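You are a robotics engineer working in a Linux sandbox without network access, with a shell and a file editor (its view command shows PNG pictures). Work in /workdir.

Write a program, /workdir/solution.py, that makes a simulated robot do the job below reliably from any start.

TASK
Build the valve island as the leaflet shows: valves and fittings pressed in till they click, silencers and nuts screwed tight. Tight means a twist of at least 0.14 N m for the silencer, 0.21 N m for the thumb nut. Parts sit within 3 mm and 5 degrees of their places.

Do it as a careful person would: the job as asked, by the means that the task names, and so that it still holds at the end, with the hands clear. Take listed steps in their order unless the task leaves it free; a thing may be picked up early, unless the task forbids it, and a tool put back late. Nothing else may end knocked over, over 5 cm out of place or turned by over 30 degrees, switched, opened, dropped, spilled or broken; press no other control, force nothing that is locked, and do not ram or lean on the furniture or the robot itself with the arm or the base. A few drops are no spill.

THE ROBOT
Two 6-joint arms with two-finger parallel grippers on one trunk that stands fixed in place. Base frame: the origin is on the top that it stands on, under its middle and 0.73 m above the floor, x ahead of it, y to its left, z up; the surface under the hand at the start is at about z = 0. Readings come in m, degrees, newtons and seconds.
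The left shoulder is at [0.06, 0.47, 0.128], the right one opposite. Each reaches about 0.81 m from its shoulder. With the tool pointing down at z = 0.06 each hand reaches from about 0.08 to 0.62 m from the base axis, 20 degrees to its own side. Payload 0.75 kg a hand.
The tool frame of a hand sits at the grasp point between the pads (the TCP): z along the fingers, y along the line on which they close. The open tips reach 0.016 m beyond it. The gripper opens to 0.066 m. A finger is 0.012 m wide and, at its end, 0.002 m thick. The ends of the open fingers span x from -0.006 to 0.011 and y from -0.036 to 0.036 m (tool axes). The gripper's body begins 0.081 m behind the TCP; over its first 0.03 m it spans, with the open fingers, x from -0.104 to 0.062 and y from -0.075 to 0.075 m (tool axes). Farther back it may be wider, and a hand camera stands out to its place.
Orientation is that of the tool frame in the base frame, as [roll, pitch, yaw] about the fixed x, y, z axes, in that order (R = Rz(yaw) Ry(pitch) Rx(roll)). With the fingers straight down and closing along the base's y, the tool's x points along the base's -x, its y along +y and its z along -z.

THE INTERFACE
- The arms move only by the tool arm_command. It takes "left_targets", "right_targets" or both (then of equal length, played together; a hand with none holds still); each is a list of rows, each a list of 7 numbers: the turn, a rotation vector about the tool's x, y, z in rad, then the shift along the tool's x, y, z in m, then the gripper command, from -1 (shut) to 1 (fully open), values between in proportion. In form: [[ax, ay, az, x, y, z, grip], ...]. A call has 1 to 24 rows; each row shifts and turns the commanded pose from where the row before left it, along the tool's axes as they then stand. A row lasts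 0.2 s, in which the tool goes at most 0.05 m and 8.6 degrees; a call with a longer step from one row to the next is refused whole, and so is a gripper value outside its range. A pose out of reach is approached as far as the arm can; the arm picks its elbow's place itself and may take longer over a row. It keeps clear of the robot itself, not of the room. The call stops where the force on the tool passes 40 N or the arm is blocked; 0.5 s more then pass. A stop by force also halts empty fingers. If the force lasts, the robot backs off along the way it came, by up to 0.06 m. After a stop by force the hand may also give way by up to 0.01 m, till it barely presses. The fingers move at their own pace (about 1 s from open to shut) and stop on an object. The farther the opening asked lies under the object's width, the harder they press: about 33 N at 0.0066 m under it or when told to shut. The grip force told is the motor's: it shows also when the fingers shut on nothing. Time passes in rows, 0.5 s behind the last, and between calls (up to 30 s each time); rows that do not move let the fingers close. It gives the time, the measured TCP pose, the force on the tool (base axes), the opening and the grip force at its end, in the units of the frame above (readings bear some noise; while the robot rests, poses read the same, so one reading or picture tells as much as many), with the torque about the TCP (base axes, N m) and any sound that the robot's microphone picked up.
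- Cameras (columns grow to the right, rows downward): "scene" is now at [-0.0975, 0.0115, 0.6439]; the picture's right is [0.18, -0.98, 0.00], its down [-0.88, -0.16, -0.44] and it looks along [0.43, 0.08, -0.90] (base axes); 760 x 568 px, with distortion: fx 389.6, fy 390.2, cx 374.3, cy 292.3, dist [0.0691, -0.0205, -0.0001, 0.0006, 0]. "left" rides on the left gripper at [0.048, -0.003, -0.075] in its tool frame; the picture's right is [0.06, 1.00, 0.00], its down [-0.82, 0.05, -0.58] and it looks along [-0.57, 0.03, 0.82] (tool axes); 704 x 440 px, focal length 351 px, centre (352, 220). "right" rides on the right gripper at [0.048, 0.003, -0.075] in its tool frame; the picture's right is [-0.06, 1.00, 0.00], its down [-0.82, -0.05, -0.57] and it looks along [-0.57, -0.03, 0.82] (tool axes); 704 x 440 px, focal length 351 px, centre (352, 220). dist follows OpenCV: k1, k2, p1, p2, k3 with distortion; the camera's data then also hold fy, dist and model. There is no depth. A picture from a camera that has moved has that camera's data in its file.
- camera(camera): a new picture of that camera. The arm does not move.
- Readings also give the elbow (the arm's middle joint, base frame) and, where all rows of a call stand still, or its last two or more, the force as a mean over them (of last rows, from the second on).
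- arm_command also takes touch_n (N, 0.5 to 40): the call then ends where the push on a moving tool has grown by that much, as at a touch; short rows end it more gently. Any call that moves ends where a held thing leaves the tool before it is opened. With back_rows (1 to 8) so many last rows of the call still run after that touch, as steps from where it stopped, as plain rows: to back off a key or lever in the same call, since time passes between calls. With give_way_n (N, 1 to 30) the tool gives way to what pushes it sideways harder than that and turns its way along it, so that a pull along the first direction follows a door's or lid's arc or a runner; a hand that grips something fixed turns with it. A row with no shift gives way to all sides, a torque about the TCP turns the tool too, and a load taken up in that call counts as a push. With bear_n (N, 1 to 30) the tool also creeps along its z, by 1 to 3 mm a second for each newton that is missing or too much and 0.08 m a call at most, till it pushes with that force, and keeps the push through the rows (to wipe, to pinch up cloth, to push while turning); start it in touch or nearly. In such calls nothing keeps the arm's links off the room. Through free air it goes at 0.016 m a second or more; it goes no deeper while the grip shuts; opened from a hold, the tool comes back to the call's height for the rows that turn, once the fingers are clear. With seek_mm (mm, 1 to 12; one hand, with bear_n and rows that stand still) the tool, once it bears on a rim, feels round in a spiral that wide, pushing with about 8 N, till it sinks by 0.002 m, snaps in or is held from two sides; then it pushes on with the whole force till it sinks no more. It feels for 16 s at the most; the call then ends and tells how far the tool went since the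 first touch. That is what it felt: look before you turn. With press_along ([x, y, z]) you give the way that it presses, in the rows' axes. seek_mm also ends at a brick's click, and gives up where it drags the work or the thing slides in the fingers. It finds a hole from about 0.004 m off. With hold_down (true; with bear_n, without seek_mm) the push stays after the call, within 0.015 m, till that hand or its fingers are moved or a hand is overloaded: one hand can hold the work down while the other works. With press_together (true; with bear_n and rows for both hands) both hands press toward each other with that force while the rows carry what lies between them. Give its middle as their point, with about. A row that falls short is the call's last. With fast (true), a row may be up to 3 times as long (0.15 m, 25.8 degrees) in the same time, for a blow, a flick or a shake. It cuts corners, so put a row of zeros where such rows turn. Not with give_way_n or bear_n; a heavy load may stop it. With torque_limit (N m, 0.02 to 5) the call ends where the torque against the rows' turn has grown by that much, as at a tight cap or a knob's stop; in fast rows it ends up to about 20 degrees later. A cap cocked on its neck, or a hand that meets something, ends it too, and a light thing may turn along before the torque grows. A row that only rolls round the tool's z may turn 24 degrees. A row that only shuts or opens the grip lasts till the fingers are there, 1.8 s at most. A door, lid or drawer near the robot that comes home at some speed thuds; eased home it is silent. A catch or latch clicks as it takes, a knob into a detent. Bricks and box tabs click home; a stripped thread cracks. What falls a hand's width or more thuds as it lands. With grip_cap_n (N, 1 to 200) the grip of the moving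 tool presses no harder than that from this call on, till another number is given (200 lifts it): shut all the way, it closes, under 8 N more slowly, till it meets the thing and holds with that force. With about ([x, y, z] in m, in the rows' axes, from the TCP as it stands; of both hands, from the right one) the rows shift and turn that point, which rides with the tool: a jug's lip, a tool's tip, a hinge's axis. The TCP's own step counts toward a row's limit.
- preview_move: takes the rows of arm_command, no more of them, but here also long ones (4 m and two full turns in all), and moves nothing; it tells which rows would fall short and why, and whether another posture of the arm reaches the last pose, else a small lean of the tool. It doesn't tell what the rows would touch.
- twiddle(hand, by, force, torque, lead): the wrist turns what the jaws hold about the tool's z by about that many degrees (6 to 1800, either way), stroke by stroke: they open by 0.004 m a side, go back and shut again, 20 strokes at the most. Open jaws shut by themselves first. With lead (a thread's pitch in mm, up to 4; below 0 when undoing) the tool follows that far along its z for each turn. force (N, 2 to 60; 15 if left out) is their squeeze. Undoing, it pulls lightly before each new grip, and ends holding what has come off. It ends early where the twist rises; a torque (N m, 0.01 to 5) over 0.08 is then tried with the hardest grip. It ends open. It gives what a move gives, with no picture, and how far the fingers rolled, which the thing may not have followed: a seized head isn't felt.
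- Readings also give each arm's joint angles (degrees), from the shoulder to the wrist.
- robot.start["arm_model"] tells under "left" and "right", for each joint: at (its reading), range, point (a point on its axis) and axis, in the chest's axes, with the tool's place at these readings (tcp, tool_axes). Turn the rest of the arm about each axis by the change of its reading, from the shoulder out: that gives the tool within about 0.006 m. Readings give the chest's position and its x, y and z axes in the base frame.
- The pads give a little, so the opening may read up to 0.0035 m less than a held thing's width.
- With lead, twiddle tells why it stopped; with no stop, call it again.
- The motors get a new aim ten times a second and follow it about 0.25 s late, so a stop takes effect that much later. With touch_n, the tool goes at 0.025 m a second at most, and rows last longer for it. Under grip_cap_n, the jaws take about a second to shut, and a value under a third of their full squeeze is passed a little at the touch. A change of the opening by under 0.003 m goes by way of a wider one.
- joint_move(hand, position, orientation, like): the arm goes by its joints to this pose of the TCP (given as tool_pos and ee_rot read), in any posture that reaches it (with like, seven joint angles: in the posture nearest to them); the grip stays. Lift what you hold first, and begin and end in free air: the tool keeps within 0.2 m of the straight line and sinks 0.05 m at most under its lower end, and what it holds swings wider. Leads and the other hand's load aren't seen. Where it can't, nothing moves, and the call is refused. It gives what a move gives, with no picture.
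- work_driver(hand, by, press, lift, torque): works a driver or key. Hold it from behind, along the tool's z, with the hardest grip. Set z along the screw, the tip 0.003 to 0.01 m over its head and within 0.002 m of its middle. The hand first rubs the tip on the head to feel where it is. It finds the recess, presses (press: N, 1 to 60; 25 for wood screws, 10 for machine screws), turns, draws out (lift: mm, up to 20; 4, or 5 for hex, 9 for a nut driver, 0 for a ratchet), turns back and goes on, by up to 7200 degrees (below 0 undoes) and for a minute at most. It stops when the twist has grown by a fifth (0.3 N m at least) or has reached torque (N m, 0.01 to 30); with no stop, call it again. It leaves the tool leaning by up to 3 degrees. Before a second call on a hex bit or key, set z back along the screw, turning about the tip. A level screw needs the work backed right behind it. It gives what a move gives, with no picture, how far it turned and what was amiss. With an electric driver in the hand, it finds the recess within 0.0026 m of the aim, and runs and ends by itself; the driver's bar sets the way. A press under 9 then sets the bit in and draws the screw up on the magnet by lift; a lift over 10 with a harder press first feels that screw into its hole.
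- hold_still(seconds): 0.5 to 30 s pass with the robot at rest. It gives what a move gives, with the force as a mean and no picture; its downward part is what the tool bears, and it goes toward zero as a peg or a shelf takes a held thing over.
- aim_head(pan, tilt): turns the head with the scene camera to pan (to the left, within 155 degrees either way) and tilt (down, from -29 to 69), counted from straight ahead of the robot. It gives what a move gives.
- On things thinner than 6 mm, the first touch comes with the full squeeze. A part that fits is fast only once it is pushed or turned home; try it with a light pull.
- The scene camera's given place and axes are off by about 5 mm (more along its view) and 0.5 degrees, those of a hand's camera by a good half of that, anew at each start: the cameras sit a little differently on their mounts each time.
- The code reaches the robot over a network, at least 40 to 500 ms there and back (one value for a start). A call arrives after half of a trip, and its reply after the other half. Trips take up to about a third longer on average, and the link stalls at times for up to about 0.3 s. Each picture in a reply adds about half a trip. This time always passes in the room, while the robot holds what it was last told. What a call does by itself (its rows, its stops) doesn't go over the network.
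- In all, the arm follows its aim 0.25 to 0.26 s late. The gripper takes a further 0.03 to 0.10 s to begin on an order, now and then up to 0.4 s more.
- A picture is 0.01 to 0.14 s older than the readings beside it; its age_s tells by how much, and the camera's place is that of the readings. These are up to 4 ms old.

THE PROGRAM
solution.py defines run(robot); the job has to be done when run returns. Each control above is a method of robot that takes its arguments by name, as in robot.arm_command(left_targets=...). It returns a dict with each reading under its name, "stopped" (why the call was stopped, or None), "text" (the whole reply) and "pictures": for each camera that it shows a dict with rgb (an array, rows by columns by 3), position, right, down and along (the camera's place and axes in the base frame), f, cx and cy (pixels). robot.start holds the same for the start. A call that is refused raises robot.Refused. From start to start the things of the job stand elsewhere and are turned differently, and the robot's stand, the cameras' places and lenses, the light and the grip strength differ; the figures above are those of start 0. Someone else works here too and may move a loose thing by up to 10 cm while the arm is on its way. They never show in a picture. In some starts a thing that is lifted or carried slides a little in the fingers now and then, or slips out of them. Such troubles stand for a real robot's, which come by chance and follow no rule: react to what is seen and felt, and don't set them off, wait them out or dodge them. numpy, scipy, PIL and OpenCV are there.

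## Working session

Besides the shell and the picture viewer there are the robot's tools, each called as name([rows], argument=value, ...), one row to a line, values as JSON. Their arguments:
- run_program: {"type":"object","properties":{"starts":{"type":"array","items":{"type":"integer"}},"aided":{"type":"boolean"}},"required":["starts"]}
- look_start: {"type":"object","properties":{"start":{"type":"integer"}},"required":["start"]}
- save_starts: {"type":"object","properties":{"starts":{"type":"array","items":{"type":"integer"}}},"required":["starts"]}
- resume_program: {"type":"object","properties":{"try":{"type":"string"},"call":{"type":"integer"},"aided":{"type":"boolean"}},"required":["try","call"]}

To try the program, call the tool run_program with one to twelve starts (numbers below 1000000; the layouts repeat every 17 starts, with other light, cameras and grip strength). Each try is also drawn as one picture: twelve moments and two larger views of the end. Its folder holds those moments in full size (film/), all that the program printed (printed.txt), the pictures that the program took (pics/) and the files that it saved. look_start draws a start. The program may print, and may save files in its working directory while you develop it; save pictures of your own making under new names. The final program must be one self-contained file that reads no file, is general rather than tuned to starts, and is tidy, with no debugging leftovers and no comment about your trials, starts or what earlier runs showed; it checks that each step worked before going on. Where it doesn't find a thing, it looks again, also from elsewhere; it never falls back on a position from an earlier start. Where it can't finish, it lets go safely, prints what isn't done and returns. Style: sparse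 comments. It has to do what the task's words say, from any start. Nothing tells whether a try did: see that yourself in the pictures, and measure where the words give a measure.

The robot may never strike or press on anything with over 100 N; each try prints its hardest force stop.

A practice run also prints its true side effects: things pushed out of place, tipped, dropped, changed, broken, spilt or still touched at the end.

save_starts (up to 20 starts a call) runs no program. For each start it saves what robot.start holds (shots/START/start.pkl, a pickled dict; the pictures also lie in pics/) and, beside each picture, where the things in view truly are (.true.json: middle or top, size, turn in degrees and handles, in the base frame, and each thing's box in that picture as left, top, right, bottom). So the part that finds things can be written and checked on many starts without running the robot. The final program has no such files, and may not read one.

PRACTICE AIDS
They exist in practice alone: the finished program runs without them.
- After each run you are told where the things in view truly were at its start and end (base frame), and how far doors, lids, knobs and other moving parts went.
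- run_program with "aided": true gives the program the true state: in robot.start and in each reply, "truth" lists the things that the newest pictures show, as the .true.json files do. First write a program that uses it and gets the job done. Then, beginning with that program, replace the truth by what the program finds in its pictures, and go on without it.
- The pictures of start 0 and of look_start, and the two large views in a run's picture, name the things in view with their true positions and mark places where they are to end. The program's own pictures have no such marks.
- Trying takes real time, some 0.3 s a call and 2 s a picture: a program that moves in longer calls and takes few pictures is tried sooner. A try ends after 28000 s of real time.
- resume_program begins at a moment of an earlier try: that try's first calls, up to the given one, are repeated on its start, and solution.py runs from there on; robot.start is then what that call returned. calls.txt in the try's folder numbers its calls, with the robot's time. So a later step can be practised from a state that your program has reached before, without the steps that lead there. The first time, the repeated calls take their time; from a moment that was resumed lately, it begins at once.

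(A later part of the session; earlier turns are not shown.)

```bash
cd /workdir/runs; for d in 009_start15 010_start13 011_start0; do echo == $d; grep -v "^cal\|^err\|^see\|^man\|^   \|^truth\|^at\|^settled" $d/out.txt | cut -c1-150 | sed "s/array//g; s/\['//; s/  */ /g" | head -${N:-42}; done
```

```text
== 009_start15
time: 46.0
left_tool_pos: [0.2196, 0.167, 0.0406]
left_ee_rot: [178.8, -0.5, 91.1]
left_wrist_force: [0.7, -2.7, -0.2]
left_mean force: [1.66, -3.58, -0.46]
left_torque: [-0.13, -0.03, 0.05]
left_finger_gap: 0.0213
left_grip_force: 32.8
left_joint angles: [63.0, 7.8, 0.0, 118.3, -1.6, 53.8, -25.0]
left_elbow: [0.105, 0.381, 0.4171]
right_tool_pos: [0.2966, -0.5497, 0.1965]
right_ee_rot: [179.0, 0.2, 179.9]
right_wrist_force: [2.5, -0.7, 0.6]
right_mean force: [1.85, -0.38, 0.14]
right_torque: [0.02, 0.02, -0.03]
right_finger_gap: 0.0659
right_grip_force: 0.0
right_joint angles: [-19.4, -20.2, 0.0, 116.7, 1.0, 83.7, -19.5]
right_elbow: [0.0151, -0.4539, 0.4298]
left joints allow a turn about the tool's z of: [150.0, -200.0]
chest position: [0.0001, 0.0, 0.1279]
chest axes: [[1.0, 0.0, 0.0], [0.0, 1.0, 0.0], [0.0, 0.0, 1.0]]
head pan, tilt: [0.0, 62.1]
held 0.61 [-0.26 0.12 -0.09 -0.37 -0.22 -0.84] gap 0.0211
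held 0.6 [-0.27 0.17 0.04 -0.17 0.11 0.11] gap 0.0211
rel [ 0.02 0.37 -0.03 -1.86 -0.73 49.12]
held 0.66 [-0.15 0.03 0.17 -0.02 -0.02 0.06] gap 0.0211
rel [-0.27 0.07 -0.28 -0.99 -1.37 16.89]
12 [ 0.26 -0.38 -0.25 0.44 0.79 15.77] [ 3.4 -2.7 -0.5] None False
9 [ 0.46 -0.48 -0.23 0.53 0.66 13.93] [ 3.1 -2.3 0.8] None False
6 [ 0.67 -0.67 -0.23 0.94 1.06 12.49] [ 2.2 -2. 1.4] None False
3 [ 0.87 -0.87 -0.23 1.91 2.1 12.35] [ 0.6 -0.6 1.2] None False
0 [ 0.87 -0.67 -0.21 0.48 1.7 9.35] [-0.2 1.8 2.8] None False
-3 [ 0.98 -0.67 -0.3 0.35 1.98 7.34] [-0.2 1.7 4.3] None False
-6 [ 0.98 -0.66 -0.2 0.53 2.32 5.34] [-1.3 3.8 7.8] None False
-9 [ 0.98 -0.66 -0.19 0.34 2.21 4.65] [-2.7 2.5 10.8] None False
-12 [ 1.09 -0.76 -0.19 0.31 2.29 3.13] [-2.9 3.2 12.3] None False
[ 1.4 -1.05 -0.07 0.68 3.09 -0.72] time: 81.9
left_tool_pos: [0.3513, 0.1475, 0.0537]
left_ee_rot: [-179.0, 2.9, 174.4]
left_wrist_force: [-3.9, 4.6, 23.0]
left_mean force: [-2.87, 4.67, 17.83]
== 010_start13
/workdir/runs/010_start13
held 0.74 [-0.4 -0.52 0. 0.53 -0.1 -0.08] gap 0.0136
held 0.72 [-0.09 -0.12 -0. 0.11 -0.07 -0.08] gap 0.0136
rel [-0.18 -0.01 -0. 0.96 -1.26 51.13]
held 0.66 [-0.02 0.14 -0. 0.16 0.02 -0.39] gap 0.0136
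rel [ 0.05 0.01 -0. 0.18 0.34 21.46]
16 [-0.12 -0.05 -0.13 -0.06 0.22 15.24]
12.5 [ 0.08 -0.05 0.08 0.16 0.69 12.27]
down [0.08 0.06 0.09 0.15 0.15 4.51] ([], ([1. , 0.2, 6.3]), [-0.12, 0.02, 0.09])
5 0 [ 0.08 0.26 -0. 0.41 -0.19 3.13] ([], ([ 0. , -0.6, 7.4]), [0.09, -0.12, 0.01])
5 2 [-0.12 0.57 -0.41 -0.12 -0.07 1.22] ([], ([ 1.7, 2.3, 10.1]), [0.01, 0.1, -0.1])
10 0 [-0.12 0.47 -0.4 0.13 -0. -1.66] (heard: snap'], ([0.9, 2.1, 9.8]), [0.02, 0.02, 0.07])
15 0 [-0.02 0.47 -0.4 0.06 0.54 -4.65] ([], ([ 2.1, 2.5, 16.4]), [-0.03, -0.05, 0.01])
20 0 [ 0.08 0.57 -0.39 0. 0.59 -5.04] ([], ([-0.1, 0.2, 25.9]), [0.03, 0.04, 0.05])
25 0 [ 0.08 0.67 -0.4 -0.05 0.59 -5.04] ([], ([ 0.6, 1.2, 30.2]), [-0.17, -0.01, 0.02])
held 0.54 [ 0.01 -0.44 0. -0.67 0.03 -2.31] gap 0.0136
([], ([-0.4, -1.5, -0.7]), [0.08, 0.01, -0.01])
held 0.76 [ 0.14 -0.21 0. 0.19 -0.08 -0.18] gap 0.0136
held 0.67 [ 0.07 0.04 -0. -0.01 0.05 0.16] gap 0.0136
rel [-0.04 -0.13 -0. -0.31 -0.79 50. ]
held 0.69 [ 0.04 0.01 0. 0.15 -0.01 -0.34] gap 0.0136
rel [-0.04 -0.18 -0. 0.01 -0.25 20.87]
16 [-0.08 -0.12 -0.05 0.07 -0.16 15.66]
12.5 [-0.08 -0.12 -0.04 0.76 -0.32 12.88]
down [ 0.02 0.19 -0.03 0.29 -0.5 4.32] ([], ([-1.3, -1. , 5.8]), [-0.16, 0.08, -0.05])
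5 0 [ 0.12 0.19 -0.03 0.58 -0.48 3.04] ([], ([-3. , -3.2, 7.4]), [0.13, 0.0, -0.02])
5 2 [ 0.22 0.19 0.08 0.16 -0.61 1.64] ([], ([-2. , -1.6, 8.3]), [0.09, 0.01, -0.06])
10 0 [ 0.21 0.09 0.18 0.22 -0.52 -1.85] (heard: snap'], ([-0.6, 2.3, 11.1]), [0.01, 0.04, 0.02])
15 0 [ 0.21 0.09 0.28 0.15 -1.33 -3.14] ([], ([ 0. , 2.2, 21.3]), [-0.25, 0.26, -0.06])
20 0 [ 0.21 0.09 0.28 0.15 -1.33 -3.14] ([], ([-2. , -2. , 26.4]), [-0.14, 0.23, -0.03])
25 0 [ 0.31 0.1 0.28 0.15 -1.28 -3.13] ([], ([-0.5, 0.5, 32.7]), [-0.37, 0.32, -0.01])
held 0.57 [-0.11 0.68 -0. -0.37 -0.01 -0.9 ] gap 0.0136
([], ([ 0.4, -0.4, 0.6]), [-0.07, -0.02, -0.01])
held 0.72 [ 0.24 -0.07 0.01 -0.3 -0.01 0.13] gap 0.0242
held 0.75 [ 0.04 -0.09 -0.02 0.05 -0. -0.03] gap 0.0242
rel [ 0.01 -0.48 0. -1.04 0.42 48.4 ]
held 0.75 [ 0.02 0.02 -0.02 -0.04 -0. 0.09] gap 0.0242
rel [-0.27 0.05 0. 0.52 0.36 18.33]
14 [-0.1 -0.43 -0.23 0.92 -0.25 13.18]
10.5 [ 0.1 -0.03 -0.23 -0.62 0.82 9.3 ]
down [ 0.1 0.16 0.27 -0.77 0.5 5.22] ([], ([ 0.2, 1.6, 11. ]), [-0.24, 0.07, -0.03])
4 0 [ 0.4 0.56 0.27 -0.88 0.63 5.05] ([], ([ 1.3, 1.3, 13. ]), [-0.19, -0.01, -0.02])
== 011_start0
held 0.77 [-0.42 0.78 -0.4 -0.5 0.09 -0.5 ] gap 0.0591
held 0.73 [-0.38 -0.22 0.01 -0.02 0.08 0.3 ] gap 0.0591
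rel [-0.3 0.1 0.24 3.21 0.08 51.53]
held 0.72 [ 0.04 -0.04 -0.05 0.05 -0.02 -0.12] gap 0.0591
rel [ 0.39 -0.63 0.21 2.36 0.96 21.36]
16 [ 0.09 -0.12 0.2 -0.31 -0.82 15.99]
12.5 [ 0.09 0.08 0.1 -0.49 0.28 13.53]
down [-0.24 -0.02 0.14 -0.81 -0.22 7.37] ([], ([-1.8, 2.8, 13.3]), [0.26, 0.12, 0.03])
3 0 [-0.16 -0.13 0.02 -0.89 -0.7 6.86] ([], ([-1.2, 1.1, 12.1]), [-0.01, 0.08, 0.08])
3 2 [-0.26 -0.04 0.08 -0.67 -1.07 2.26] ([], ([-0.5, -0.8, 9.3]), [0.03, 0.12, 0.13])
8 0 [-0.37 0.15 -0.04 -0.88 -0.85 -1.93] (heard: snap'], ([-0.7, 0.3, 13.8]), [-0.02, 0.06, 0.16])
held 0.67 [ 0.03 -0.04 -0.02 -0. 0.02 -0.04] gap 0.0591
([], ([ 0.4, -0.2, 9.1]), [0.1, 0.31, -0.05])
held 0.77 [-0.08 0.28 -0.08 0.05 0.11 -0.05] gap 0.0591
held 0.32 [ 0.18 0.02 -0.13 1.9 1.62 1.71] gap 0.0591
rel [ 0.4 0.05 0.01 2.7 -1.38 47.41]
held 0.29 [-0.01 1.79 0.26 2.63 0.63 2.76] gap 0.0591
rel [-0.28 -1.99 -0.24 2.23 -0.63 17.28]
16 [ 0.04 -0.34 -0.15 0.32 0.9 18.16]
12.5 [ 0.45 -0.18 -0.08 0.14 0.97 15.92]
down [ 0.43 -0.58 0.1 0.87 1.16 15.71] ([], ([-2.1, 3.3, 24.5]), [0.44, 0.11, -0.02])
3 0 [ 0.53 -0.78 0.09 1.78 1.55 15.82] ([], ([-2.2, 3.6, 26.3]), [0.35, 0.33, -0.07])
3 2 [ 0.61 -1.29 0.26 3.63 2.38 15.93] ([], ([-0.2, 0. , 26. ]), [0.18, 0.37, -0.06])
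8 0 [ 0.71 -1.39 0.25 3.9 2.54 15.74] ([], ([-2.1, 4.6, 29.1]), [0.19, 0.35, -0.12])
13 0 [ 0.99 -1.5 0.03 4.59 2.93 14.98] ([], ([-1.2, 0.3, 34.2]), [0.25, 0.34, -0.15])
18 0 [ 1.39 -1.52 -0.18 5.35 3.41 14.74] ([], ([-2.3, 2.7, 37.4]), [0.24, 0.36, -0.19])
held 0.28 [-0.03 -1.15 -0.21 -0.48 -0.21 0.88] gap 0.0591
([], ([-0.5, -0.2, 2.9]), [0.05, 0.0, 0.01])
held 0.83 [-0.25 -0.16 0.26 0.82 0.03 0.04] gap 0.0112
held 0.76 [-0.14 -1.19 0.05 0.39 -0.03 1.81] gap 0.0112
rel [-0.14 -1.15 -0.39 0.95 0.09 61.06]
held 0.79 [ 0.02 -0.01 0.03 -0.11 -0. 0.11] gap 0.0112
rel [ 0.05 0.13 0.27 -1.28 1.59 35.07]
31 [ 0.02 -0.05 -0.3 0.54 -0.89 31.15]
27.5 [ 0.11 -0.27 -0.04 1.03 -0.61 28.09]
down [ 0.12 -0.09 0.08 0.67 0.26 19.95] ([], ([-0.1, 0.1, 0.7]), [0.03, 0.09, 0.03])
down [ 0.08 0.08 -0.1 -0.47 0.18 1.11] ([], ([ 0.5, -0.5, 0.6]), [0.04, 0.08, 0.07])
[-0.13 -0.02 -0.02 -0.81 -0.4 -0.75] ([], ([-1.8, 3.2, 1.7]), [-0.37, -0.02, -0.02])
held 0.74 [-0.01 -0.32 0. 0.13 -0.01 -0.05] gap 0.0112
([], ([0. , 1. , 0.7]), [-0.1, 0.03, 0.03])
held 0.69 [-0.19 -0.7 -0. 0.69 0.08 0.46] gap 0.0264
held 0.64 [-0.13 -0.87 -0.01 0.38 -0.01 3.54] gap 0.0264
```

```bash
cd /workdir/runs; for d in 011_start0 011_start13; do echo == $d; grep "roll\|back" $d/out.txt | awk '{ if ($1=="roll") printf "%s:%s/%s ", $2,$4,$6; else printf "B%s\n", $2 }' | tail -9; echo; done; cat 011_start13/calls.txt | tail -5 | cut -c1-250; ls 011_start13 | head -50 | tr '\n' ' '
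```

```text
== 011_start0
1054:-0.09/0.91 1100:-0.12/0.64 1146:-0.12/0.89 1192:-0.09/0.71 1238:-0.14/0.73 1284:-0.06/0.48 B0.08
1329:-0.12/0.97 1375:-0.06/0.73 1421:-0.08/0.78 1467:-0.09/0.66 1513:-0.09/0.97 1559:-0.08/0.89 B0.08
1604:-0.08/1.20 1651:-0.08/0.83 1696:-0.13/0.87 1743:-0.09/0.50 1788:-0.08/0.98 1835:-0.05/0.86 B0.14
1880:-0.07/1.10 1926:-0.10/0.80 1971:-0.10/1.27 2018:-0.07/1.10 2063:-0.06/1.25 2110:-0.09/0.87 B0.08
2154:-0.09/1.07 2201:-0.06/0.74 2246:-0.08/1.05 2292:-0.30/1.02 2338:-0.37/1.61 2384:0.04/0.00 B0.08
2429:-0.07/0.58 2476:-0.08/0.36 2521:-0.04/0.50 2567:-0.04/0.63 2613:-0.10/0.56 2659:-0.09/0.49 B0.06
2705:-0.05/0.45 2751:-0.07/0.85 2797:-0.10/0.22 2843:-0.02/0.58 2889:-0.07/0.63 2935:-0.09/0.55 B0.05
2980:-0.09/0.82 3026:-0.07/0.50 3072:-0.07/0.68 3118:-0.08/0.62 3164:-0.06/0.83 3210:-0.06/0.53 B0.04
3256:-0.04/0.54 3301:-0.05/0.72 3347:-0.09/0.80 3393:-0.11/0.97 3439:-0.09/0.84 3486:-0.07/0.52 B0.07

== 011_start13
45:-0.07/0.62 91:-0.13/0.69 B0.05
136:-0.08/0.71 182:-0.10/0.64 228:-0.09/0.82 274:-0.07/0.73 320:-0.09/0.69 367:-0.06/0.38 B0.10
412:-0.08/0.74 457:-0.10/1.13 503:-0.10/1.25 550:-0.13/0.99 596:-0.05/0.87 642:-0.07/0.46 B0.08
688:-0.08/0.66 733:-0.07/1.08 779:-0.14/0.82 825:-0.13/0.91 871:-0.10/1.03 917:-0.06/0.82 B0.06
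963:-0.05/0.68 1008:-0.14/1.20 1055:-0.11/0.30 1101:-0.10/0.72 1147:-0.06/0.84 1193:-0.06/0.87 B0.06
1238:-0.10/0.88 1284:-0.12/0.72 1330:-0.11/0.64 1376:-0.15/0.49 1422:-0.23/0.96 1468:-0.34/1.06 B0.06
1513:-0.32/0.81 1559:-0.40/0.83 1604:-0.37/1.06 1651:-0.33/0.90 1697:-0.35/0.72 1743:-0.33/0.74 B0.02
1787:-0.35/0.74 1833:-0.35/0.65 1879:-0.38/0.50 1925:-0.37/0.96 1971:-0.40/0.79 2017:-0.37/0.84 B0.05
2062:-0.35/0.71 2107:-0.39/1.01 2154:-0.36/0.72 2200:-0.35/0.59 2246:-0.35/0.55 2291:-0.37/1.04 B0.02

156 249.7 s camera
157 251.1 s arm_command
158 253.5 s arm_command
159 253.8 s camera
160 254.5 s camera
calls.pkl calls.txt d001_cal.jpg d002_cal.jpg d003_cal.jpg d004_see.jpg d005_see.jpg d006_see.jpg d007_held.jpg d008_held.jpg d009_man.jpg d010_held.jpg d011_man.jpg d012_tw.jpg d013_see.jpg film film.png out.txt pics printed.txt solution.py 
```

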